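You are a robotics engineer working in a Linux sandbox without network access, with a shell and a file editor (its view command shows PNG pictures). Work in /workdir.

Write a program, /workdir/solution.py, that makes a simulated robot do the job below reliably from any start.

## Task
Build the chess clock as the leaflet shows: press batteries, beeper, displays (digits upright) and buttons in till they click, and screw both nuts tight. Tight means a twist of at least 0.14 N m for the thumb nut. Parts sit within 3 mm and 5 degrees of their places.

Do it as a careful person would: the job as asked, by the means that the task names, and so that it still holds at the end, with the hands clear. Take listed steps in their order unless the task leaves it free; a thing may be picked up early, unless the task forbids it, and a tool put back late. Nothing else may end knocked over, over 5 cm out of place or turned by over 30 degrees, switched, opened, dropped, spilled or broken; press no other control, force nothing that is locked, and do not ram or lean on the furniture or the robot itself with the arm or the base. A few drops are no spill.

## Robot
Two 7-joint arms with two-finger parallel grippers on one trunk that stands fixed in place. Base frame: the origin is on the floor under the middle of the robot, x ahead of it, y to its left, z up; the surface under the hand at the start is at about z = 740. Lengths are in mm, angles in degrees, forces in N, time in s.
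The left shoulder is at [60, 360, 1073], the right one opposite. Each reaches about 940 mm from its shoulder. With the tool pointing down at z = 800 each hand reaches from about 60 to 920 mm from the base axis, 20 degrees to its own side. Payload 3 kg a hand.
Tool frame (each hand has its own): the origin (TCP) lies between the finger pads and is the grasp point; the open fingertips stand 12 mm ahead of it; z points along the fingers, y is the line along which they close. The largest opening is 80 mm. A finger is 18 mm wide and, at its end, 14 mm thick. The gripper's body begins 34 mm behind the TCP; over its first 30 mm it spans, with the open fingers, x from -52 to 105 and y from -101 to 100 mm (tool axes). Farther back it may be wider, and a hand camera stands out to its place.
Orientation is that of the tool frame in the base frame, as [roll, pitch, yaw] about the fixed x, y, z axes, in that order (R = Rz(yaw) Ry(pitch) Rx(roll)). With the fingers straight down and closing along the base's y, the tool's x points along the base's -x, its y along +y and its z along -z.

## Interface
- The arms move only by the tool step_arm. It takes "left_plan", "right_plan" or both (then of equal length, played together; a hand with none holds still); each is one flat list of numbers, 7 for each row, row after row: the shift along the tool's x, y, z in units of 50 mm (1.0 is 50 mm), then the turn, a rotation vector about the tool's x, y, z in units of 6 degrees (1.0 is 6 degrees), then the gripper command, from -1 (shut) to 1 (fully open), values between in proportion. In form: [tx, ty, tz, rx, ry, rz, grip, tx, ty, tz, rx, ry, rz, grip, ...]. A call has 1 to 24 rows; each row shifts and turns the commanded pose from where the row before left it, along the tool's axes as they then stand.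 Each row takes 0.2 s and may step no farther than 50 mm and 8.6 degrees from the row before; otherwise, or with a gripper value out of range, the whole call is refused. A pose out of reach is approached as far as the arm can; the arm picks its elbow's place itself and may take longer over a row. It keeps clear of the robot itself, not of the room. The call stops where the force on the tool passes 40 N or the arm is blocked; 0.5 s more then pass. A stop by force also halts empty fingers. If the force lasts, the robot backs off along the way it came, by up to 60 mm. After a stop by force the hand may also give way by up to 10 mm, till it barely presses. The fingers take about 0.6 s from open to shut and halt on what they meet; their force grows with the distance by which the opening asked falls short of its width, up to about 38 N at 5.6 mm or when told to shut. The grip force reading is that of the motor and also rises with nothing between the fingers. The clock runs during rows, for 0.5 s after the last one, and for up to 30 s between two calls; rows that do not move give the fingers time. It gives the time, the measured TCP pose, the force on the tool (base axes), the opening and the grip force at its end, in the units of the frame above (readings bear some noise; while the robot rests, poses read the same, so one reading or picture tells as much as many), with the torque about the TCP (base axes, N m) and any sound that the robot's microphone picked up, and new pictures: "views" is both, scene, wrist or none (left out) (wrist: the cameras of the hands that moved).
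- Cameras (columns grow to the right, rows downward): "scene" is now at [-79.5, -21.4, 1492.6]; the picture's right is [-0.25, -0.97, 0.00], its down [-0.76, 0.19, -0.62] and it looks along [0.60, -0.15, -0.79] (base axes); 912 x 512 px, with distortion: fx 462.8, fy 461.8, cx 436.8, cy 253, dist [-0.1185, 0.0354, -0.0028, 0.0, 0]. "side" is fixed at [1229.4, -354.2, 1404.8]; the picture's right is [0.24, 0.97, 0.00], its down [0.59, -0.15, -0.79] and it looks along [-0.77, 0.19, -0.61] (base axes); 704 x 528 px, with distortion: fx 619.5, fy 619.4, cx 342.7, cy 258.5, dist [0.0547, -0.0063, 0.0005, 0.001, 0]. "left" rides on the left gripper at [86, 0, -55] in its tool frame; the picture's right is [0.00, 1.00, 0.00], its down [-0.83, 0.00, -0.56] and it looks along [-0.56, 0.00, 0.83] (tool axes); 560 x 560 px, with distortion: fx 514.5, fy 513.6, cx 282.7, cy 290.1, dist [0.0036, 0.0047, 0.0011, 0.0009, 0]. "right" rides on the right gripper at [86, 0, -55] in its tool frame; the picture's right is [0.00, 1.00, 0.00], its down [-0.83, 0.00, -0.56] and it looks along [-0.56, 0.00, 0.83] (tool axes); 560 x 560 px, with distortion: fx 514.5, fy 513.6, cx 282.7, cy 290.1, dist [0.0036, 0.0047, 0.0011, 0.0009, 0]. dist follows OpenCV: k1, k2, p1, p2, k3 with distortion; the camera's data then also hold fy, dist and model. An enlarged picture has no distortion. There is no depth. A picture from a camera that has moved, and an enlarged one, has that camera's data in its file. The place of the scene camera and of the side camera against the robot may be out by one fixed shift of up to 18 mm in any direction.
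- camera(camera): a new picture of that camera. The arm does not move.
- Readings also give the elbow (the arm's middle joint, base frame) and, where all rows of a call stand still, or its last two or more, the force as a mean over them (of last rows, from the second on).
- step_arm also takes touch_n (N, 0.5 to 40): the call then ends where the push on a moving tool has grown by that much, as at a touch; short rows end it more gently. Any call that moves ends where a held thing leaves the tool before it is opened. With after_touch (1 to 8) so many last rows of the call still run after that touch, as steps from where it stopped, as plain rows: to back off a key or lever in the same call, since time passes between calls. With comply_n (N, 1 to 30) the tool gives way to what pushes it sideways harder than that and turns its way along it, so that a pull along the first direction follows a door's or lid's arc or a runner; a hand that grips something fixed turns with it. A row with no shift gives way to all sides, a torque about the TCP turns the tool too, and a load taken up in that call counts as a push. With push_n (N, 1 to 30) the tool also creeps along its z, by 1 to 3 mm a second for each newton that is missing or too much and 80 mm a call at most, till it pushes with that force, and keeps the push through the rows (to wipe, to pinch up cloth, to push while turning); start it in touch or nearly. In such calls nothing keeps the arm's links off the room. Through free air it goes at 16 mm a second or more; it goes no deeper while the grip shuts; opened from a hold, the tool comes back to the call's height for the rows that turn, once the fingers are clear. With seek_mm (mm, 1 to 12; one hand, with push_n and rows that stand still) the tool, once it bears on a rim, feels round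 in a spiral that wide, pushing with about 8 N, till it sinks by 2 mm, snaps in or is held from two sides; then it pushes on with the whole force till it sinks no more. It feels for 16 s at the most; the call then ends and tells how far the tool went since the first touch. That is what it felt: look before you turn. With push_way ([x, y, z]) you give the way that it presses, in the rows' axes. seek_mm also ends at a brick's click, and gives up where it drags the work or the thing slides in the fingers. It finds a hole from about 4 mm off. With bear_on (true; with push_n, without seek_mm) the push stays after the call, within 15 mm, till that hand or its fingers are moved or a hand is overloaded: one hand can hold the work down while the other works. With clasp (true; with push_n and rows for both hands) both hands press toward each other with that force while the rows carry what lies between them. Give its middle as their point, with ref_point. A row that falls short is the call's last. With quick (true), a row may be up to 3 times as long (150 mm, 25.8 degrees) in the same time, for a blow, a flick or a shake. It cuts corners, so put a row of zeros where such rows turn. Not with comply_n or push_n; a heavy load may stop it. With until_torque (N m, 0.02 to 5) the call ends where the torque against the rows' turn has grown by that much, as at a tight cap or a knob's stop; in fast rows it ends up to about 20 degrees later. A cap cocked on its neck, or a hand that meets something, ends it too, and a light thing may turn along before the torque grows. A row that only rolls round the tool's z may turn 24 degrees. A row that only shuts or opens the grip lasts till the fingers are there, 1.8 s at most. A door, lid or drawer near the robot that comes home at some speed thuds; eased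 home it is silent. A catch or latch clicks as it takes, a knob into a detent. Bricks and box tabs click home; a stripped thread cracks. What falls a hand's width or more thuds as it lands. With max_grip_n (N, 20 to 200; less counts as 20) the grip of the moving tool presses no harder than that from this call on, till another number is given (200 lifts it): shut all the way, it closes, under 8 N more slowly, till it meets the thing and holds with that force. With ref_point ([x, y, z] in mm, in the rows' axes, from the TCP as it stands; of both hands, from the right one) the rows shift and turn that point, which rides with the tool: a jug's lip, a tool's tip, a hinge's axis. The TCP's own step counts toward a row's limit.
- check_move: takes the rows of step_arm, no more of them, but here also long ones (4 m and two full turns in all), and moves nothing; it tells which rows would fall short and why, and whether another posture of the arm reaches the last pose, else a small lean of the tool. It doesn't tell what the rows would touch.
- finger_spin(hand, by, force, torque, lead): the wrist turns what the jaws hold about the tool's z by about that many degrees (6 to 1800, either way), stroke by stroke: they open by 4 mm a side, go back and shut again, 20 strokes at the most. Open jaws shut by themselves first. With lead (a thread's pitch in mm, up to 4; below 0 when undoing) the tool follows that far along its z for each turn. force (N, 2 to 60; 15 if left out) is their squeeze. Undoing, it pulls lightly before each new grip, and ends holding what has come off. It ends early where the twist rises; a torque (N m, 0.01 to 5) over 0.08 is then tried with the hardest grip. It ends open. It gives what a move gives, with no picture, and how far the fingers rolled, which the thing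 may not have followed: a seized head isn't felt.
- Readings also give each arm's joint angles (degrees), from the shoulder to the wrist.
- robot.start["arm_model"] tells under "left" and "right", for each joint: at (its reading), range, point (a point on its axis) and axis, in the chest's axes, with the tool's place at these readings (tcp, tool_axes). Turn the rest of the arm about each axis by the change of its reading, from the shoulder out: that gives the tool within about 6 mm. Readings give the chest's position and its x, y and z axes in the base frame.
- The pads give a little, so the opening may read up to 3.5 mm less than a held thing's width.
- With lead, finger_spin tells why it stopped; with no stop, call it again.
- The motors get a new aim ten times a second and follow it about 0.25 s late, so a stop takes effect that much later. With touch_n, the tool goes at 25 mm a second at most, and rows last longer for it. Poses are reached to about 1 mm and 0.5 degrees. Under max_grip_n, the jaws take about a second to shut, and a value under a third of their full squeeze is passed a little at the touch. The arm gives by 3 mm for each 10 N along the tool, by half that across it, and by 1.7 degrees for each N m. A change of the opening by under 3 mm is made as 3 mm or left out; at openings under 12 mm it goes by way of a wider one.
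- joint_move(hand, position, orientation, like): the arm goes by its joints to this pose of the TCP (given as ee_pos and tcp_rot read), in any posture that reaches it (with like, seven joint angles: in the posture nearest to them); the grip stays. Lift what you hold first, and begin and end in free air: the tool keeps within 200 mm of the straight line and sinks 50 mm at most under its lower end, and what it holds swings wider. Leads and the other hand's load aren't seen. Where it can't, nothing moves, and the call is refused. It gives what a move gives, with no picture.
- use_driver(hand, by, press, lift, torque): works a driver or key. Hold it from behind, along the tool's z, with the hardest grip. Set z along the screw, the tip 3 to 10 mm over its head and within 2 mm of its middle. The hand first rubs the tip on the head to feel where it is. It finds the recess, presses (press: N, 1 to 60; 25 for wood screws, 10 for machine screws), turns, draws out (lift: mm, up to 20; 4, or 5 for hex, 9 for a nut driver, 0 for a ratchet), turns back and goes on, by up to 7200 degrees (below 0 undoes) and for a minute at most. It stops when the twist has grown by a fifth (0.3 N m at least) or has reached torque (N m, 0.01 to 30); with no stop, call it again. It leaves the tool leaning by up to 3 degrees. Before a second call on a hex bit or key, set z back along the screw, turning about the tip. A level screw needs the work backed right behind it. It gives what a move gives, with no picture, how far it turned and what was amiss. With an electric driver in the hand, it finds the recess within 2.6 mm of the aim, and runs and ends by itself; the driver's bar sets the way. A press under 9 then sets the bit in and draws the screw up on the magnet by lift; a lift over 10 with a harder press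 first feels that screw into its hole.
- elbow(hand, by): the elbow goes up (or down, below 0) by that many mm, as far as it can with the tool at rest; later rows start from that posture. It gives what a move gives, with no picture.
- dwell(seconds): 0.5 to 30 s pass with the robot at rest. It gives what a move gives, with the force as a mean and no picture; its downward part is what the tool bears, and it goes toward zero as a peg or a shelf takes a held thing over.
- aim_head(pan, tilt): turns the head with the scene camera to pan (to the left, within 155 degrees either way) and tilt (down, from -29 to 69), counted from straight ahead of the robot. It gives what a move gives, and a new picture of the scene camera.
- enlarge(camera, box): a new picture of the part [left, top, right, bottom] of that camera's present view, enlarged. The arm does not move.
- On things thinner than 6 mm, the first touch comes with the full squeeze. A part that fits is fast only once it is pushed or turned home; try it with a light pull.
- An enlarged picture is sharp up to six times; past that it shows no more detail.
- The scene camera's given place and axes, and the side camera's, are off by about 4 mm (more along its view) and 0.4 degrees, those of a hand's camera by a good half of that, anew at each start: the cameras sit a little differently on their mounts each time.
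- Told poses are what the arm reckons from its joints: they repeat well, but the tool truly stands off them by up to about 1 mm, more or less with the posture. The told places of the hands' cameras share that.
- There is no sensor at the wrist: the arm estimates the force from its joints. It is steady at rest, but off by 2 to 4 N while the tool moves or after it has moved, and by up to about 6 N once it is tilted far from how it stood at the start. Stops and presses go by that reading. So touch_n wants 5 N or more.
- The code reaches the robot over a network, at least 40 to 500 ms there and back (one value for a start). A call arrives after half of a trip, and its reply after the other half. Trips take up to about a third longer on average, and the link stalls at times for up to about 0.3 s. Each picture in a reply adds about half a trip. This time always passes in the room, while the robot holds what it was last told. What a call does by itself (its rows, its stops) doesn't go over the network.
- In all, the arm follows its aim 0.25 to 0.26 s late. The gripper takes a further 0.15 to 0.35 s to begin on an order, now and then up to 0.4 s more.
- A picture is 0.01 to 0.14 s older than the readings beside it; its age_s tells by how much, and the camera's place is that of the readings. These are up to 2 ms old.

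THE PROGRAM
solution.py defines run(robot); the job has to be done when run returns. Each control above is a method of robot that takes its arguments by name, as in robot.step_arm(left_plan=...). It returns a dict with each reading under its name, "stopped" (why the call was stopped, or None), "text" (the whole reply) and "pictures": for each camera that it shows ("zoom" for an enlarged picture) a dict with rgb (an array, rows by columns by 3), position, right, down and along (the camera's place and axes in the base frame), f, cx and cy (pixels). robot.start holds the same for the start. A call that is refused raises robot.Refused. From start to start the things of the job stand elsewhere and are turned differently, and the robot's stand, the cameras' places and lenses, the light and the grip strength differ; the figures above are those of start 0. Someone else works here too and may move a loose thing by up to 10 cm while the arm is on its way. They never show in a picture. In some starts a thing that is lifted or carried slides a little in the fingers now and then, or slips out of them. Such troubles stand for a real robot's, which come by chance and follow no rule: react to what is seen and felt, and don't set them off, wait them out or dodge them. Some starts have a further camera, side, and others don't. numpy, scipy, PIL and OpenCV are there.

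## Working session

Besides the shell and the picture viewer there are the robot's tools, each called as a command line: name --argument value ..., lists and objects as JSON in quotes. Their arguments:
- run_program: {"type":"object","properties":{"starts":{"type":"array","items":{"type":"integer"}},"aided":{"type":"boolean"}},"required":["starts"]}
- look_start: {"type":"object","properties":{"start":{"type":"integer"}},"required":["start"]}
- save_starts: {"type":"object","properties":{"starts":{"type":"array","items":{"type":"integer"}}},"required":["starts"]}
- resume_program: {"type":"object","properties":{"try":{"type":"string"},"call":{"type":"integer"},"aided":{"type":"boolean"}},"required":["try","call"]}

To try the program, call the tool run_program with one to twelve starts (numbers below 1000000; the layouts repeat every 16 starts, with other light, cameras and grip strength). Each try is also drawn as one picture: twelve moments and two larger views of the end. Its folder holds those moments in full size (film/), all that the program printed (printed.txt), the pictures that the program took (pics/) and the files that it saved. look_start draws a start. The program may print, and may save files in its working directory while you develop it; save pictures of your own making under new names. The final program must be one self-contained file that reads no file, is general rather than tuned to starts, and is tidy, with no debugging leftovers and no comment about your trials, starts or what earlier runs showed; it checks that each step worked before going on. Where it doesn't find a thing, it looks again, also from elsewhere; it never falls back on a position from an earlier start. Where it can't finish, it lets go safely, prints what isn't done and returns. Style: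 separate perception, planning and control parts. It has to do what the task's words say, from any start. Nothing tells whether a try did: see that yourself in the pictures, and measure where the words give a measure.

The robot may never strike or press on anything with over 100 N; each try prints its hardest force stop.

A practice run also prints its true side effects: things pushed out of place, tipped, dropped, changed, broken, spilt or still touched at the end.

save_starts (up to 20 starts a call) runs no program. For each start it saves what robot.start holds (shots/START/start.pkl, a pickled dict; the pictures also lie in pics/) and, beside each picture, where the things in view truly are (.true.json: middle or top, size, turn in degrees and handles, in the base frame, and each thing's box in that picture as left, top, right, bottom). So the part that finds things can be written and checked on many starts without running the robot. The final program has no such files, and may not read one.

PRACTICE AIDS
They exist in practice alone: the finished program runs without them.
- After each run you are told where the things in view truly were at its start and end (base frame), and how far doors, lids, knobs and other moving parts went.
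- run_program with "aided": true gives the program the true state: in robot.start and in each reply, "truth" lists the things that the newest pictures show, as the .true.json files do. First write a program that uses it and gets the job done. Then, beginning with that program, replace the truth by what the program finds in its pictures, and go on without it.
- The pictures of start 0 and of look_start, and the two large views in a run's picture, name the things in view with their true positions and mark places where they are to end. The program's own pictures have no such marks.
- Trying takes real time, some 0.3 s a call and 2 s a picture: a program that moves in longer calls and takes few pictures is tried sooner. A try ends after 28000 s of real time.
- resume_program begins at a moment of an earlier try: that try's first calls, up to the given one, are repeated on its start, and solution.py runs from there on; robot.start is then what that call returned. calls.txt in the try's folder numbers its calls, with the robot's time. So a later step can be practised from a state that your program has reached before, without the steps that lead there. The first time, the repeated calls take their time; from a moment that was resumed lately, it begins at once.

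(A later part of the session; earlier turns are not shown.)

run_program --starts '[13,9,1076,6]' --aided true

```text
start 13: the program ran to its end; ended at 485 s after 296 calls; force stops 0; side effects: none; picture: runs/039_start13/film.png
truly, at the start (base frame, mm): clock case middle [633.0, 39.0, 764.0], turned -91.0 degrees; circuit board middle [671.0, 226.0, 762.0], turned 85.0 degrees; rocker bar middle [566.0, -158.0, 760.0], turned -88.0 degrees; clock cover middle [704.0, -198.0, 754.0], turned -97.0 degrees; white plunger middle [787.0, -369.0, 758.0], turned 93.0 degrees; black plunger middle [560.0, -394.0, 758.0], turned 17.0 degrees; battery middle [516.0, 447.0, 747.0], turned 17.0 degrees; battery middle [491.0, 196.0, 755.0], turned 161.0 degrees; beeper middle [435.0, 227.0, 747.0], turned 69.0 degrees; clock display middle [521.0, 64.0, 747.0], turned 103.0 degrees; clock display middle [460.0, 106.0, 747.0], turned -90.0 degrees; push button middle [754.0, 77.0, 746.0], turned -82.0 degrees; push button middle [468.0, 17.0, 746.0], turned -54.0 degrees; push button middle [591.0, -249.0, 754.0], turned -102.0 degrees; push button middle [528.0, -124.0, 754.0], turned -60.0 degrees; thumb nut middle [425.0, -372.0, 747.0], turned -2.0 degrees
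truly, at the end (base frame, mm): clock case middle [633.0, 39.0, 764.0], turned -91.0 degrees; circuit board middle [619.0, 39.0, 770.0], turned -91.0 degrees; rocker bar middle [566.0, -158.0, 760.0], turned -88.0 degrees; clock cover middle [704.0, -198.0, 754.0], turned -97.0 degrees; white plunger middle [787.0, -369.0, 758.0], turned 93.0 degrees; black plunger middle [560.0, -394.0, 758.0], turned 17.0 degrees; battery middle [516.0, 447.0, 747.0], turned 17.0 degrees; battery middle [491.0, 196.0, 755.0], turned 161.0 degrees; beeper middle [435.0, 227.0, 747.0], turned 69.0 degrees; clock display middle [632.0, 81.0, 773.0], turned -91.0 degrees; clock display middle [631.0, -3.0, 773.0], turned -91.0 degrees; push button middle [754.0, 77.0, 746.0], turned -82.0 degrees; push button middle [468.0, 17.0, 746.0], turned -54.0 degrees; push button middle [591.0, -249.0, 754.0], turned -102.0 degrees; push button middle [528.0, -124.0, 754.0], turned -60.0 degrees; thumb nut middle [425.0, -372.0, 747.0], turned -2.0 degrees
The chess clock is built.

start 9: the program ran to its end; ended at 518 s after 283 calls; force stops 0; side effects: none; picture: runs/039_start9/film.png
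truly, at the start (base frame, mm): clock case middle [646.0, -56.0, 764.0], turned 89.0 degrees; circuit board middle [749.0, 128.0, 759.0], turned -23.0 degrees; rocker bar middle [642.0, -261.0, 760.0], turned -90.0 degrees; clock cover middle [750.0, -310.0, 754.0], turned -90.0 degrees; white plunger middle [569.0, -382.0, 766.0], turned -79.0 degrees; black plunger middle [615.0, -516.0, 758.0], turned 81.0 degrees; battery middle [496.0, 169.0, 747.0], turned 101.0 degrees; battery middle [755.0, -137.0, 747.0], turned 99.0 degrees; beeper middle [501.0, -44.0, 747.0], turned -109.0 degrees; clock display middle [519.0, 284.0, 747.0], turned -88.0 degrees; clock display middle [589.0, 141.0, 755.0], turned -18.0 degrees; push button middle [899.0, -318.0, 746.0], turned -73.0 degrees; push button middle [668.0, -510.0, 746.0], turned 61.0 degrees; push button middle [842.0, -156.0, 746.0], turned -16.0 degrees; push button middle [711.0, -184.0, 746.0], turned 79.0 degrees; thumb nut middle [516.0, -452.0, 750.0], turned 103.0 degrees
truly, at the end (base frame, mm): clock case middle [645.0, -55.0, 764.0], turned 89.0 degrees; circuit board middle [660.0, -56.0, 770.0], turned 89.0 degrees; rocker bar middle [642.0, -261.0, 760.0], turned -90.0 degrees; clock cover middle [750.0, -310.0, 754.0], turned -90.0 degrees; white plunger middle [569.0, -382.0, 766.0], turned -79.0 degrees; black plunger middle [615.0, -516.0, 758.0], turned 81.0 degrees; battery middle [496.0, 169.0, 747.0], turned 101.0 degrees; battery middle [755.0, -137.0, 747.0], turned 99.0 degrees; beeper middle [501.0, -44.0, 747.0], turned -109.0 degrees; clock display middle [647.0, -98.0, 773.0], turned 89.0 degrees; clock display middle [649.0, -14.0, 773.0], turned 89.0 degrees; push button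 middle [899.0, -318.0, 746.0], turned -73.0 degrees; push button middle [668.0, -510.0, 746.0], turned 61.0 degrees; push button middle [842.0, -156.0, 746.0], turned -16.0 degrees; push button middle [711.0, -184.0, 746.0], turned 79.0 degrees; thumb nut middle [516.0, -452.0, 750.0], turned 103.0 degrees
The chess clock is built.

start 1076: the program ran to its end; ended at 531 s after 290 calls; force stops 0; side effects: none; picture: runs/039_start1076/film.png
truly, at the start (base frame, mm): clock case middle [610.0, -30.0, 764.0], turned -90.0 degrees; circuit board middle [599.0, 169.0, 763.0], turned -168.0 degrees; rocker bar middle [572.0, -230.0, 760.0], turned -90.0 degrees; clock cover middle [790.0, -337.0, 754.0], turned -30.0 degrees; white plunger middle [481.0, -50.0, 758.0], turned 117.0 degrees; black plunger middle [426.0, -258.0, 758.0], turned -174.0 degrees; battery middle [499.0, 58.0, 747.0], turned -48.0 degrees; battery middle [760.0, 169.0, 747.0], turned 135.0 degrees; beeper middle [516.0, -90.0, 747.0], turned 152.0 degrees; clock display middle [433.0, 202.0, 747.0], turned 110.0 degrees; clock display middle [698.0, 4.0, 747.0], turned 77.0 degrees; push button middle [760.0, -60.0, 746.0], turned -87.0 degrees; push button middle [541.0, -288.0, 754.0], turned -166.0 degrees; push button middle [548.0, -136.0, 746.0], turned -2.0 degrees; push button middle [690.0, -477.0, 746.0], turned -175.0 degrees; thumb nut middle [449.0, -437.0, 747.0], turned 173.0 degrees
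truly, at the end (base frame, mm): clock case middle [610.0, -30.0, 764.0], turned -90.0 degrees; circuit board middle [597.0, -31.0, 770.0], turned -90.0 degrees; rocker bar middle [572.0, -230.0, 760.0], turned -90.0 degrees; clock cover middle [790.0, -337.0, 754.0], turned -30.0 degrees; white plunger middle [481.0, -50.0, 758.0], turned 117.0 degrees; black plunger middle [426.0, -258.0, 758.0], turned -174.0 degrees; battery middle [499.0, 58.0, 747.0], turned -48.0 degrees; battery middle [760.0, 169.0, 747.0], turned 135.0 degrees; beeper middle [516.0, -90.0, 747.0], turned 152.0 degrees; clock display middle [609.0, -73.0, 773.0], turned -90.0 degrees; clock display middle [609.0, 11.0, 773.0], turned -90.0 degrees; push button middle [760.0, -60.0, 746.0], turned -87.0 degrees; push button middle [541.0, -288.0, 754.0], turned -166.0 degrees; push button middle [548.0, -136.0, 746.0], turned -2.0 degrees; push button middle [690.0, -477.0, 746.0], turned -175.0 degrees; thumb nut middle [449.0, -437.0, 747.0], turned 173.0 degrees
The chess clock is built.

start 6: the program ran to its end; ended at 514 s after 319 calls; force stops 0; side effects: none; picture: runs/039_start6/film.png
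truly, at the start (base frame, mm): clock case middle [518.0, -144.0, 764.0], turned -76.0 degrees; circuit board middle [703.0, -155.0, 747.0], turned 83.0 degrees; rocker bar middle [539.0, -336.0, 760.0], turned -89.0 degrees; clock cover middle [649.0, -347.0, 754.0], turned -89.0 degrees; white plunger middle [478.0, -449.0, 766.0], turned -143.0 degrees; black plunger middle [500.0, -619.0, 758.0], turned 124.0 degrees; battery middle [665.0, -16.0, 747.0], turned 89.0 degrees; battery middle [402.0, -111.0, 747.0], turned -24.0 degrees; beeper middle [475.0, 115.0, 755.0], turned -39.0 degrees; clock display middle [407.0, -36.0, 747.0], turned 72.0 degrees; clock display middle [650.0, 180.0, 755.0], turned 36.0 degrees; push button middle [740.0, -338.0, 746.0], turned 143.0 degrees; push button middle [625.0, -167.0, 746.0], turned 57.0 degrees; push button middle [415.0, -189.0, 746.0], turned 172.0 degrees; push button middle [639.0, -492.0, 746.0], turned 179.0 degrees; thumb nut middle [501.0, -350.0, 755.0], turned 68.0 degrees
truly, at the end (base frame, mm): clock case middle [518.0, -143.0, 764.0], turned -76.0 degrees; circuit board middle [504.0, -146.0, 770.0], turned -76.0 degrees; rocker bar middle [539.0, -336.0, 760.0], turned -89.0 degrees; clock cover middle [649.0, -347.0, 754.0], turned -89.0 degrees; white plunger middle [478.0, -449.0, 766.0], turned -143.0 degrees; black plunger middle [500.0, -619.0, 758.0], turned 124.0 degrees; battery middle [665.0, -16.0, 747.0], turned 89.0 degrees; battery middle [402.0, -111.0, 747.0], turned -24.0 degrees; beeper middle [475.0, 115.0, 755.0], turned -39.0 degrees; clock display middle [526.0, -184.0, 773.0], turned -76.0 degrees; clock display middle [506.0, -102.0, 773.0], turned -76.0 degrees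; push button middle [740.0, -338.0, 746.0], turned 143.0 degrees; push button middle [625.0, -167.0, 746.0], turned 57.0 degrees; push button middle [415.0, -189.0, 746.0], turned 172.0 degrees; push button middle [639.0, -492.0, 746.0], turned 179.0 degrees; thumb nut middle [501.0, -350.0, 755.0], turned 68.0 degrees
The chess clock is built.
```

```bash
cd /workdir && for s in 13 9 1076 6; do echo "--- $s"; grep -v "feel\|clock \[\|close \|frame\|swing\|held\|^Setback" runs/039_start$s/notes.txt | awk '/FLIPPED/{f=1} f||/SB|!|Trace|Error/' | grep -v "snap" | cut -c1-115 | head -36; done
```

```text
--- 13
[169] FLIPPED
[181]  survey unseen []
[181] == left display
[181]  pick display right 10 [529.5, 59.2, 749.4]
[190]  measured display [530.8, 59.2, 746.9] tilt180.0 d [0.5, 0.3, -1.5] sup [0.7, 0.9]
[198]  grip right display 57.0 at [0.1, 0.0, 3.4] err [-0.1, -0.5, -0.4, 0.0, 0.1, -0.1]
[199]  handover
[211]  across [1.3, -1.2, -0.0, -0.3, -0.3, 0.3] sup0.68
[216]  grip left display 23.2 at [-0.2, 0.0, 19.8] err [0.2, 0.5, -0.0, -0.0, 0.1, -0.3]
[238] == right display
[238]  pick display right 10 [448.9, 95.7, 754.4]
[247]  measured display [450.0, 95.3, 752.6] tilt90.0 d [0.3, -0.5, 0.9] sup [0.93, 0.89]
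[255]  grip right display 57.0 at [6.0, 0.0, 10.9] err [-0.6, 0.4, -0.2, -0.2, 0.1, -0.1]
[256]  handover
[267]  across [1.7, -0.3, -1.2, 0.6, -0.6, 0.5] sup0.70
[272]  grip left display 23.2 at [-0.4, 0.0, 19.0] err [0.4, 0.0, 0.8, -0.1, -0.0, 0.1]
The chess clock is built.
--- 9
[156] FLIPPED
[168]  survey unseen []
[168] == left display
[168]  pick display left 10 [499.2, -120.2, 748.3]
[177]  measured display [499.9, -120.6, 747.1] tilt180.0 d [0.2, 0.0, -0.8] sup [0.87, 0.39]
[185]  grip left display 57.1 at [0.1, 0.0, 2.7] err [-0.1, -0.3, 0.3, -0.3, -0.1, -0.1]
[186]  handover
[198]  across [-0.4, 2.5, 0.2, 0.5, -0.1, -0.1] sup0.77
[203]  grip right display 23.2 at [0.4, 0.0, 18.9] err [-0.4, 0.5, 0.9, 0.2, -0.1, 0.0]
[225] == right display
[225]  pick display right 16 [523.7, 28.4, 754.1]
[232]  measured display [525.7, 29.5, 752.6] tilt90.0 d [0.2, 0.1, 0.2] sup [0.66, 0.91]
[240]  grip right display 57.2 at [4.8, 0.0, 11.1] err [0.6, 0.0, -0.3, -0.2, 0.2, -0.0]
[241]  handover
[252]  across [0.3, -2.1, -0.5, -0.7, -0.1, -0.4] sup0.76
[257]  grip left display 23.0 at [0.1, 0.0, 19.5] err [-0.1, -0.3, 0.3, -0.1, 0.0, 0.1]
The chess clock is built.
--- 1076
[168] FLIPPED
[181]  survey unseen [('button', 1)]
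[181] == left display
[181]  pick display right 10 [708.7, 0.2, 748.7]
[189]  measured display [709.7, 0.4, 747.0] tilt180.0 d [-0.8, -0.5, -2.3] sup [0.55, 0.7]
[197]  grip right display 57.2 at [0.4, 0.0, 3.0] err [-0.4, -0.0, -0.0, 0.4, -0.0, -0.0]
[198]  handover
[209]  across [0.5, 1.4, -0.9, -0.3, -0.1, 0.9] sup0.62
[214]  grip left display 23.2 at [0.8, 0.0, 20.1] err [-0.8, 0.2, -0.3, -0.1, -0.1, 0.4]
[236] == right display
[236]  pick display left 10 [713.2, 99.9, 750.5]
[243]  measured display [709.7, 100.7, 751.9] tilt90.0 d [-0.5, 0.1, -0.6] sup [0.61, 0.7]
[251]  grip left display 57.2 at [5.3, 0.0, 10.1] err [0.1, -0.5, 0.6, 0.1, -0.1, 0.1]
[252]  handover
[263]  across [0.2, -2.2, 0.9, -1.0, 0.2, -0.0] sup0.69
[268]  grip right display 23.2 at [-0.4, 0.0, 18.9] err [0.4, 0.3, 0.9, -0.1, 0.0, -0.1]
The chess clock is built.
--- 6
[174] FLIPPED
[185]  survey unseen []
[185] == left display
[185]  pick display left 10 [609.8, -19.7, 748.1]
[193]  measured display [610.4, -20.7, 746.9] tilt180.0 d [0.2, -0.0, -0.6] sup [0.52, 0.83]
[196]  SB the display is not where it was
[207]  survey unseen []
[207] == left display
[207]  pick display right 10 [622.5, -82.2, 747.7]
[214]  measured display [622.6, -82.2, 746.5] tilt180.0 d [0.5, 0.3, -1.0] sup [0.73, 0.71]
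[222]  grip right display 57.0 at [0.4, 0.0, 3.0] err [-0.4, 0.2, -0.0, -0.4, -0.1, 0.3]
[223]  handover
[237]  across [1.2, -0.7, 0.7, -0.9, -0.1, 0.0] sup0.74
[242]  grip left display 23.0 at [-0.2, 0.0, 20.1] err [0.2, 0.1, -0.3, 0.5, 0.1, 0.1]
[262] == right display
[262]  pick display left 12 [397.9, -18.5, 752.7]
[269]  measured display [397.6, -20.0, 751.7] tilt90.0 d [-0.5, -0.5, -0.6] sup [0.81, 0.57]
[277]  grip left display 57.0 at [5.7, 0.0, 10.0] err [-0.2, 0.1, 0.7, -0.2, -0.0, 0.3]
[278]  handover
[289]  across [0.3, 1.2, -1.0, -0.1, -0.2, -0.3] sup0.78
[294]  grip right display 23.0 at [-0.4, 0.0, 18.9] err [0.4, -0.3, 0.9, -0.0, -0.1, 0.1]
The chess clock is built.
```

```bash
cd /workdir; ls; wc -l src/*; cat dev/mk.sh; cat tmp/first.py
```

```text
dev
pics
runs
shots
solution.py
src
start0
tmp
    17 src/00_head.py
   105 src/10_geometry.py
   187 src/20_shape.py
   193 src/25_parts.py
    59 src/26_kinds.py
    34 src/27_slots.py
    83 src/28_palette.py
   251 src/30_view.py
   165 src/32_search.py
    39 src/34_calibrate.py
   267 src/36_world.py
    98 src/50_kin.py
    96 src/52_grasps.py
   298 src/54_planner.py
   233 src/60_control.py
   161 src/62_inspector.py
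   123 src/64_handler.py
   118 src/66_fitter.py
   125 src/70_job.py
  2652 total
#!/bin/bash
# usage: mk.sh extra.py  -> solution.py = src + extra
cd /workdir; cat src/*.py "$@" > solution.py
FIRST=0
LAST="find the parts"
```

```bash
cd /workdir; cat src/70_job.py; cat dev/debug.py
```

```text
# ======================================================================================
# The job
# ======================================================================================


class Job:
    """The leaflet's steps in their order, each tried again after a setback."""

    ATTEMPTS = 10

    def __init__(self, robot):
        self.crew = Crew(Link(robot))
        self.world = self.crew.world
        self.inspector = Inspector(self.crew)
        self.handler = Handler(self.crew, self.inspector)
        self.fitter = Fitter(self.crew, self.inspector, self.handler)

    def steps(self):
        """The name and action of each step, and whether the later ones depend on it."""
        yield "find the parts", self.inspector.begin, True
        yield "bring the case within reach", self.bring_case_near, True
        yield "check the hands' cameras", self.calibrate_hands, True
        for slot in SLOTS:
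            yield f"put the {slot.name} in", functools.partial(self.install, slot), True
            if slot.kind is NUT:
                yield f"tighten the {slot.name}", functools.partial(self.fitter.tighten, slot), False

    def calibrate_hands(self):
        for arm in self.crew.arms:
            if not arm.calibrated:
                self.inspector.calibrate_hand(arm)

    def clear_away(self, things, pose):
        """Takes things to where they are not in the way of the case at that pose."""
        for thing in things:
            self.handler.put_aside(self.handler.pick_up([thing]), [pose(CASE.shape.corners * [1.3, 1.5, 1])])

    def bring_case_near(self):
        if self.crew.planner().slots_in_reach():
            return
        clock, sites = self.world.clock, FloorPlan(self.world, self.crew.arms).site()
        if not sites:
            raise Setback("there is no room for the case nearer by")
        self.clear_away(self.world.parts_within(sites[0], FloorPlan.ELBOW_ROOM), sites[0])
        self.handler.set_down(self.handler.pick_up([clock]), sites)
        self.inspector.survey()
        if not self.crew.planner().slots_in_reach():
            raise Setback("the case is still too far off")

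    def candidates(self, kind):
        """The things of a kind to choose from; those that keep failing are searched for anew."""
        world = self.world
        if all(len(world.mishaps_at(thing)) > 1 for thing in world.of_kind(kind)):
            world.things = world.others(*world.of_kind(kind))
            self.inspector.search(kind)
        strays = world.parts_within(world.clock.pose, -3)
        self.clear_away([thing for thing in strays if thing.kind is not kind], world.clock.pose)
        return [thing for thing in strays if thing.kind is kind] or world.of_kind(kind)

    def fetch(self, slot):
        """Gets a part into a hand that can put it into the slot; returns that arm."""
        for _ in range(4):
            arm = next((arm for arm in self.crew.arms if arm.load), None)
            arm = arm or self.handler.pick_up(self.candidates(slot.kind), slot)
            planner = self.crew.planner()
            if not planner.placement(arm, arm.load, slot) and planner.taking(arm, arm.load):
                arm = self.handler.hand_over(arm)
            if planner.placement(arm, arm.load, slot):
                return arm
            self.handler.put_aside(arm)
        raise Setback(f"the {slot.name} cannot be brought to the clock")

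    def install(self, slot):
        if slot not in self.world.seated:
            self.fitter.insert(self.fetch(slot), slot)
        self.fitter.settle(slot)

    def recover(self, kept=None):
        """Sees what the hands still hold; unless that is of the kept kind, puts it down and looks round."""
        arms = self.crew.arms
        self.crew.link.call("dwell", seconds=1)
        for arm in arms:
            arm.aim = arm.pose
            if arm.load and arm.width < arm.load.width - 4:
                arm.load = None
        if all(arm.load for arm in arms):
            self.handler.release(arms[0], 8)
        for arm in arms:
            if arm.load and arm.load.kind is not kept:
                self.handler.put_aside(arm)
        if not any(arm.load for arm in arms):
            self.inspector.survey()

    def persist(self, action):
        """Tells whether the action has worked out in one of its attempts."""
        wanted = next((slot.kind for slot in SLOTS if slot not in self.world.seated), None)
        for attempt in range(self.ATTEMPTS):
            try:
                if attempt:
                    self.recover(wanted if attempt % 2 else None)
                action()
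                return True
            except (Setback, ValueError, IndexError, cv2.error) as setback:
                print(f"Setback: {setback}.")
        return False

    def withdraw(self):
        """Puts down what the hands hold and takes them clear."""
        if any(arm.load for arm in self.crew.arms):
            self.recover()
        self.crew.park(*self.crew.arms)

    def run(self):
        undone, going = [], True
        for name, action, needed in self.steps():
            if not (going and self.persist(action)):
                undone.append(name)
                going = going and not needed
        if not self.persist(self.withdraw):
            undone.append("take the hands clear")
        print("Not done: " + "; ".join(undone) + "." if undone else "The chess clock is built.")


def run(robot):
    Job(robot).run()

# ---- dev layer
import pickle, base64, os, time, traceback
DBG={'n':0,'calls':0}
def note(*a): print(f"[{DBG['calls']}]",*a,flush=True)
def overlay(views,shape,pose,tag):
    ims=[]
    for view in views:
        im=np.clip(view.rgb[...,::-1]*(170/max(np.percentile(view.rgb,97),60)),0,255).astype('u1').copy()
        for u in Edges(view,shape,pose).pixels: cv2.circle(im,(int(u[0]*16),int(u[1]*16)),14,(255,255,0),-1,cv2.LINE_AA,4)
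        ims.append(im)
    DBG['n']+=1; cv2.imwrite(f"o{DBG['calls']:04d}_{tag.replace(' ','_')}.jpg",np.hstack(ims))
def dump(tag,**k):
    for key,v in k.items():
        if key=='views': k[key]=[dict(rgb=w.rgb,focal=w.focal,centre=w.centre,camera=(w.camera.p,w.camera.R),told=(w.told.p,w.told.R),cast=w.palette.cast,screens=[(shape_name(s),P.p,P.R) for s,P in w.screens]) for w in v]
        elif isinstance(v,Pose): k[key]=(v.p,v.R)
    pickle.dump(k,open(f"d{DBG['calls']:04d}_{tag.replace(' ','_')}.pkl",'wb'))
def shape_name(s):
    for k in [CASE,*PARTS,*TRAYS]:
        if k.shape is s: return k.name
    return round(2*s.boxes[0,:,1].mean().__abs__()-14) if len(s.boxes)==6 else 'clock'
RAW={}
def wrap_method(cls,name):
    def deco(f):
        old=RAW[name]=getattr(cls,name); setattr(cls,name,lambda self,*a,**k:f(old,self,*a,**k))
    return deco
def r1(v): return np.round(np.asarray(v,float),1).tolist()
def logcall(name,k,r):
    if DBG.get('replay'): return
    if isinstance(r,dict): r={**r,'pictures':{c:{**p,'rgb':cv2.imencode('.png',p['rgb'])[1] if DBG.get('full') else None} for c,p in (r.get('pictures') or {}).items()}}
    with open('log.pkl','ab') as f: pickle.dump((DBG['calls'],name,k,r),f)
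@wrap_method(Link,'__init__')
def _(old,self,robot):
    old(self,robot); logcall('start',{},robot.start)
    if 'STATE' in globals():
        pic=dict(rgb=np.random.randint(90,110,(560,560,3)).astype('u1'),f=514.,cx=280.,cy=280.,position=[0,0,0],right=[1,0,0],down=[0,1,0],along=[0,0,1])
        self.readings['pictures']={'left':pic,'right':pic}
@wrap_method(Link,'call')
def _(old,self,name,**k):
    try: r=old(self,name,**k)
    except Setback as e: DBG['calls']+=1; logcall(name,k,str(e)); raise
    DBG['calls']+=1; logcall(name,k,r)
    if r.get('heard') or (r['stopped'] and "row's line" not in r['stopped']): note('   !',name,r.get('heard',''),(r['stopped'] or '')[:110])
    if name=='finger_spin': note(r[k['hand']+'_ee_pos'],'   ',[l[:150] for l in r['text'].split('\n') if not l.startswith(('left','right','chest','head p','time_s','heard'))])
    return r
@wrap_method(Inspector,'calibrate_hand')
def _(old,self,arm):
    old(self,arm); note('calib',arm.name,r1(arm.correction.offset_from(Pose())),self.world.clock.pose)
@wrap_method(World,'measured')
def _(old,self,views,thing):
    P=old(self,views,thing); overlay(views,thing.kind.shape,P,'m_'+thing.kind.name); dump('m',views=views,kind=thing.kind.name,pose=P,before=thing.pose)
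    note(' measured',thing.kind.name,r1(P(thing.kind.middle)),'tilt%.1f'%P.tilt,'d',r1(P(thing.kind.middle)-thing.centre),'sup',[round(edge_support([v],thing.kind.shape,P),2) for v in views]); return P
@wrap_method(World,'tracked')
def _(old,self,views):
    P=old(self,views); k=self.clock.kind; overlay(views,k.shape,P,'t'); note(' clock',r1(P.offset_from(self.clock.pose)[[0,1,2,5]]),'sup',[round(edge_support([v],k.shape,P),2) for v in views]); return P
_held=held_pose
def held_pose(view,shape,believed):
    P,slid=_held(view,shape,believed); n=shape_name(shape); overlay([view],shape,P,'h_'+n); dump('h',views=[view],kind=n,pose=P,before=believed)
    note(' held',n,r1(P.offset_from(believed)),'sup%.2f'%edge_support([view],shape,P),'SLID' if slid else ''); return P,slid
@wrap_method(Inspector,'confirm')
def _(old,self,views,kind,pose,failure):
    DBG['last']=(views,kind,pose); DBG['sup']=edge_support(views,kind.shape,pose)
    if DBG['sup']<self.LEAST_SUPPORT: overlay(views,kind.shape,pose,'FAIL'); dump('fail',views=views,kind=kind.name,pose=pose)
    return old(self,views,kind,pose,failure)
@wrap_method(Inspector,'look_closely')
def _(old,self,arm,thing):
    b=thing.pose; old(self,arm,thing); note(' close',r1(thing.pose.offset_from(b)),'sup%.2f'%DBG['sup']); overlay(DBG['last'][0],thing.kind.shape,thing.pose,'c')
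@wrap_method(Inspector,'look_across')
def _(old,self,taker,giver):
    P=old(self,taker,giver); note(' across',r1(P.offset_from(giver.pose@giver.load.pose)),'sup%.2f'%DBG['sup']); overlay(DBG['last'][0],giver.load.kind.shape,P,'x'); return P
_best_refined=best_refined
def best_refined(views,shape,guesses,spread):
    P=_best_refined(views,shape,guesses,spread); DBG['br']=(views,P); return P
@wrap_method(World,'sits')
def _(old,self,views,slot):
    ok=old(self,views,slot); V,P=DBG['br']; note(' seat',slot.name,r1(P.offset_from(self.clock.pose@self.seated[slot])),'sup%.2f'%edge_support(V,slot.kind.shape,P),'' if ok else 'BAD')
    if not ok: overlay(V,slot.kind.shape,P,'BADSEAT')
    return ok
@wrap_method(World,'survey')
def _(old,self,wide,close):
    old(self,wide,close); miss=[(k.name,self.unseen(k)) for k in [LEAFLET,*TRAYS,*PARTS] if self.unseen(k)]; note(' survey unseen',miss)
    im=np.clip(close.rgb[...,::-1]*(190/max(np.percentile(close.rgb,97),60)),0,255).astype('u1').copy()
    for t in self.things:
        for u in Edges(close,t.kind.shape,t.pose).pixels: cv2.circle(im,(int(u[0]*16),int(u[1]*16)),14,(255,255,0),-1,cv2.LINE_AA,4)
    cv2.imwrite(f"o{DBG['calls']:04d}_survey.jpg",im); dump('survey',views=[wide,close],seated=[(s.name,P.p,P.R) for s,P in self.seated.items()])
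@wrap_method(World,'discover')
def _(old,self,view):
    n=len(self.things); old(self,view)
    for t in self.things[n:]: note(' discovered',t.kind.name,r1(t.centre),round(t.pose.tilt))
@wrap_method(Inspector,'resight')
def _(old,self,view,thing,reach):
    try: old(self,view,thing,reach)
    except Setback: overlay([view],thing.kind.shape,thing.pose,'LOST'); dump('lost',views=[view],kind=thing.kind.name,pose=thing.pose); raise
@wrap_method(Inspector,'search')
def _(old,self,kind):
    if not self.world.of_kind(kind): note(' SEARCH',kind.name)
    old(self,kind)
@wrap_method(Handler,'set_down')
def _(old,self,arm,poses):
    DBG['ref']=None; t=arm.load.thing; old(self,arm,poses); note(' DOWN',t.kind.name,arm.name,t.pose)
@wrap_method(Handler,'hand_over')
def _(old,self,arm):
    note(' handover'); return old(self,arm)
@wrap_method(Handler,'grip')
def _(old,self,arm,thing,grasp,tool):
    old(self,arm,thing,grasp,tool); note(' grip',arm.name,thing.kind.name,arm.width,'at',r1(arm.load.pose.p),'err',r1((tool.inverse()@arm.pose).offset_from(Pose())))
@wrap_method(Arm,'swing')
def _(old,self,pose,joints):
    note(' swing',r1(self.joints),r1(joints)); old(self,pose,joints)
def save_state(job,tag):
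    W=job.world; pk=lambda P:(P.p,P.R)
    S=dict(calls=DBG['calls'],outline=W.outline,things=[('clock' if t is W.clock else t.kind.name,pk(t.pose),t.doubt) for t in W.things],seated=[(s.name,pk(P)) for s,P in W.seated.items()],head=pk(job.inspector.head_correction),
      arms=[dict(cor=pk(a.correction),cast=a.palette.cast,opening=a.opening,aim=pk(a.aim),drift=a.drift,lens=(a.lens.focal,a.lens.centre),kin=a.kinematics.__dict__|dict(efforts={},tool=pk(a.kinematics.tool)),load=a.load and (a.load.kind.name,pk(a.load.pose),a.load.width)) for a in job.crew.arms])
    pickle.dump(S,open(f"s{DBG['calls']:04d}_{tag.replace(' ','_')}.pkl",'wb'))
def load_state(job,S):
    W=job.world; K={k.name:k for k in [CASE,LEAFLET,*TRAYS,*PARTS]}; DBG['calls']=S['calls']; W.outline=S['outline']; job.inspector.head_correction=Pose(*S['head'])
    for n,P in S['seated']: W.seat(next(s for s in SLOTS if s.name==n),Pose(*P))
    for n,P,d in S['things']:
        t=W.clock if n=='clock' else Thing(K[n],None); t.pose,t.doubt=Pose(*P),d; W.things.append(t)
    for a,s in zip(job.crew.arms,S['arms']):
        a.calibrated=True; a.correction=Pose(*s['cor']); a.palette=Palette.__new__(Palette); a.palette.cast=s['cast']; a.opening=s['opening']; a.aim=Pose(*s['aim']); a.drift=s['drift']; a.lens.focal,a.lens.centre=s['lens']
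        a.kinematics.__dict__.update(s['kin']|dict(tool=Pose(*s['kin']['tool'])))
        if s['load']: a.load=Load(Thing(K[s['load'][0]],Pose()),Pose(*s['load'][1]),s['load'][2])
import sys as _sys, builtins as _b
def quiet(f):
    """All prints go to notes.txt; only the last lines are echoed."""
    def g(robot):
        if DBG.get('replay'): return f(robot)
        out=_sys.stdout; _sys.stdout=open('notes.txt','w')
        try: f(robot)
        except Exception: traceback.print_exc(file=_sys.stdout)
        finally: _sys.stdout.close(); _sys.stdout=out; print(''.join(l[:160]+'\n' for l in open('notes.txt').read().split('\n')[-2:-1]))
    return g
@wrap_method(Fitter,'lower')
def _(old,self,arm,slot,tool,frame):
    DBG['ref']=(tool,frame); save_state(DBG['job'],'above '+slot.name); note(' frame',r1(frame.offset_from(self.world.clock.pose))); old(self,arm,slot,tool,frame)
@wrap_method(Arm,'feel')
def _(old,self,shift,force,pace=2.0):
    t=old(self,shift,force,pace)
    if DBG.get('ref') and self.load: tool,frame=DBG['ref']; note('  feel',force,t,r1(frame.R.T@(self.pose.p-tool.p)),'F',r1(self.force),'w',self.width)
    return t
@wrap_method(Job,'__init__')
def _(old,self,robot):
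    old(self,robot); DBG['job']=self
    if 'STATE' in globals(): load_state(self,STATE)
@wrap_method(Job,'install')
def _(old,self,slot):
    note('==',slot.name); old(self,slot); DBG['ref']=None; save_state(self,slot.name)
@wrap_method(Handler,'look_from')
def _(old,self,pick,backs):
    DBG['ref']=None
    if backs[0]>100: note(' pick',pick.thing.kind.name,pick.arm.name,round(pick.cost),r1(pick.thing.centre))
    return old(self,pick,backs)
@wrap_method(Job,'steps')
def _(old,self):
    skip=[s.name for s in SLOTS[:FIRST]]
    for i,(name,action,needed) in enumerate(old(self)):
        if 'STATE' in globals() and (i<3 or any(s.name in name for s in self.world.seated)): continue
        if any(n in name for n in skip): continue
        def traced(action=action):
            try: action()
            except Setback: raise
            except Exception: traceback.print_exc(file=_sys.stdout); raise
        yield name,traced,needed
        if i==2: save_state(self,'begun')
        if name==globals().get('LAST'): return
@wrap_method(Setback,'__init__')
def _(old,self,*a):
    old(self,*a); note(' SB',str(a[0])[:150])
run=quiet(run)
```

```bash
cd /workdir; cp -r src tmp/src_v5; printf 'FIRST=0\n' > tmp/first.py; dev/mk.sh dev/debug.py tmp/first.py; python -c "import ast;ast.parse(open('solution.py').read())"; df -h . | tail -1; du -sh runs; cat dev/sum.sh; cat dev/feel.py; cat dev/nuts.py
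```

```text
/dev/vda        252G   11G   71G  13% /
8.2G	runs
#!/bin/bash
# compact summary of the newest run: sum.sh RUN
for d in /workdir/runs/$1_*; do echo "## $(basename $d) calls $(grep -o '^\[[0-9]*' $d/notes.txt | tail -1 | tr -d '[')"; awk '/ == /{s=$3" "$4} /SB |SLID|BAD|DOWN|SEARCH|discovered|unseen \[\(|Error|Not done|thud|crack|line [0-9]/{print "  " s ": " substr($0,1,'${2:-150}')}' $d/notes.txt; done
import re,sys,glob,collections,numpy as np
rows=collections.defaultdict(list)
for f in sorted(sum((glob.glob(f'/workdir/runs/{r}_*/notes.txt') for r in sys.argv[1:]),[])):
    cur=None
    for l in open(f):
        m=re.search(r'== (.*)',l)
        if m: slot=re.sub(r'left |right |white |black | \d','',m[1])
        if ' frame ' in l: cur=dict(t=[],snap=None,last=None,pend=False); rows[slot].append(cur)
        if 'snap' in l and cur: cur['pend']=True
        m=re.search(r'feel (\d+) (\w+) \[(.*?)\]',l)
        if m and cur is not None:
            v=[float(x) for x in m[3].split(',')]
            if m[1]=='6': cur['t'].append(v)
            if cur['pend'] and not cur['snap']: cur['snap']=int(m[1])
for k,R in rows.items():
    n=[len(r['t']) for r in R]; z=np.array([r['t'][-1][2] for r in R if r['t']]); miss=sorted(round(t[2],1) for r in R for t in r['t'][:-1])
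    print(k,'n',len(R),'tries',dict(collections.Counter(n)),'entry z %.1f..%.1f med %.1f'%(z.min(),z.max(),np.median(z)),'miss z',miss[:3],miss[-1:],'snap',dict(collections.Counter(r['snap'] for r in R)))
import sys,glob,re; sys.path.insert(0,'dev')
from lg import records
for run in sys.argv[1:]:
  for d in sorted(glob.glob(f'runs/{run}_start*')):
    R=list(records(d+'/log.pkl')); out=[]
    for i,(n,name,k,r) in enumerate(R):
        if isinstance(r,str): continue
        h=k.get('hand') or ('left' if 'left_plan' in k else 'right')
        if name=='finger_spin':
            m=re.search(r'rolled: ([\d.]+)',r['text']); s=re.search(r'strokes: (\d+)',r['text'])
            out.append(f"\n  [{n}] spin {m[1]}/{s[1]}{'!' if r['stopped'] else ''}" if R[i-1][2].get('touch_n') not in (9,) else f"spin {m[1]}/{s[1]}{'!' if r['stopped'] else ''}")
        if 'until_torque' in k:
            p=R[i-1][3]; q=R[i+1][3]; p=p if h+'_wrist_torque' in p else {**p,h+'_wrist_torque':[0,0,None]}; q=q if h+'_wrist_torque' in q else {**q,h+'_wrist_torque':[0,0,None]}
            row=re.search(r'row (\d+)',r['stopped'] or '')
            out.append(f"\n      tw{k['until_torque']} row {row and row[1]} w{p[h+'_grip_width']}/{r[h+'_grip_width']} g{p[h+'_grasp_force']} z{p[h+'_ee_pos'][2]}->{r[h+'_ee_pos'][2]} yaw{(r[h+'_tcp_rot'][2]-p[h+'_tcp_rot'][2]+180)%360-180:.0f} T{p[h+'_wrist_torque'][2]},{r[h+'_wrist_torque'][2]},{q[h+'_wrist_torque'][2]} F{r[h+'_contact_force'][2]}")
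    print(d,' '.join(out))
```

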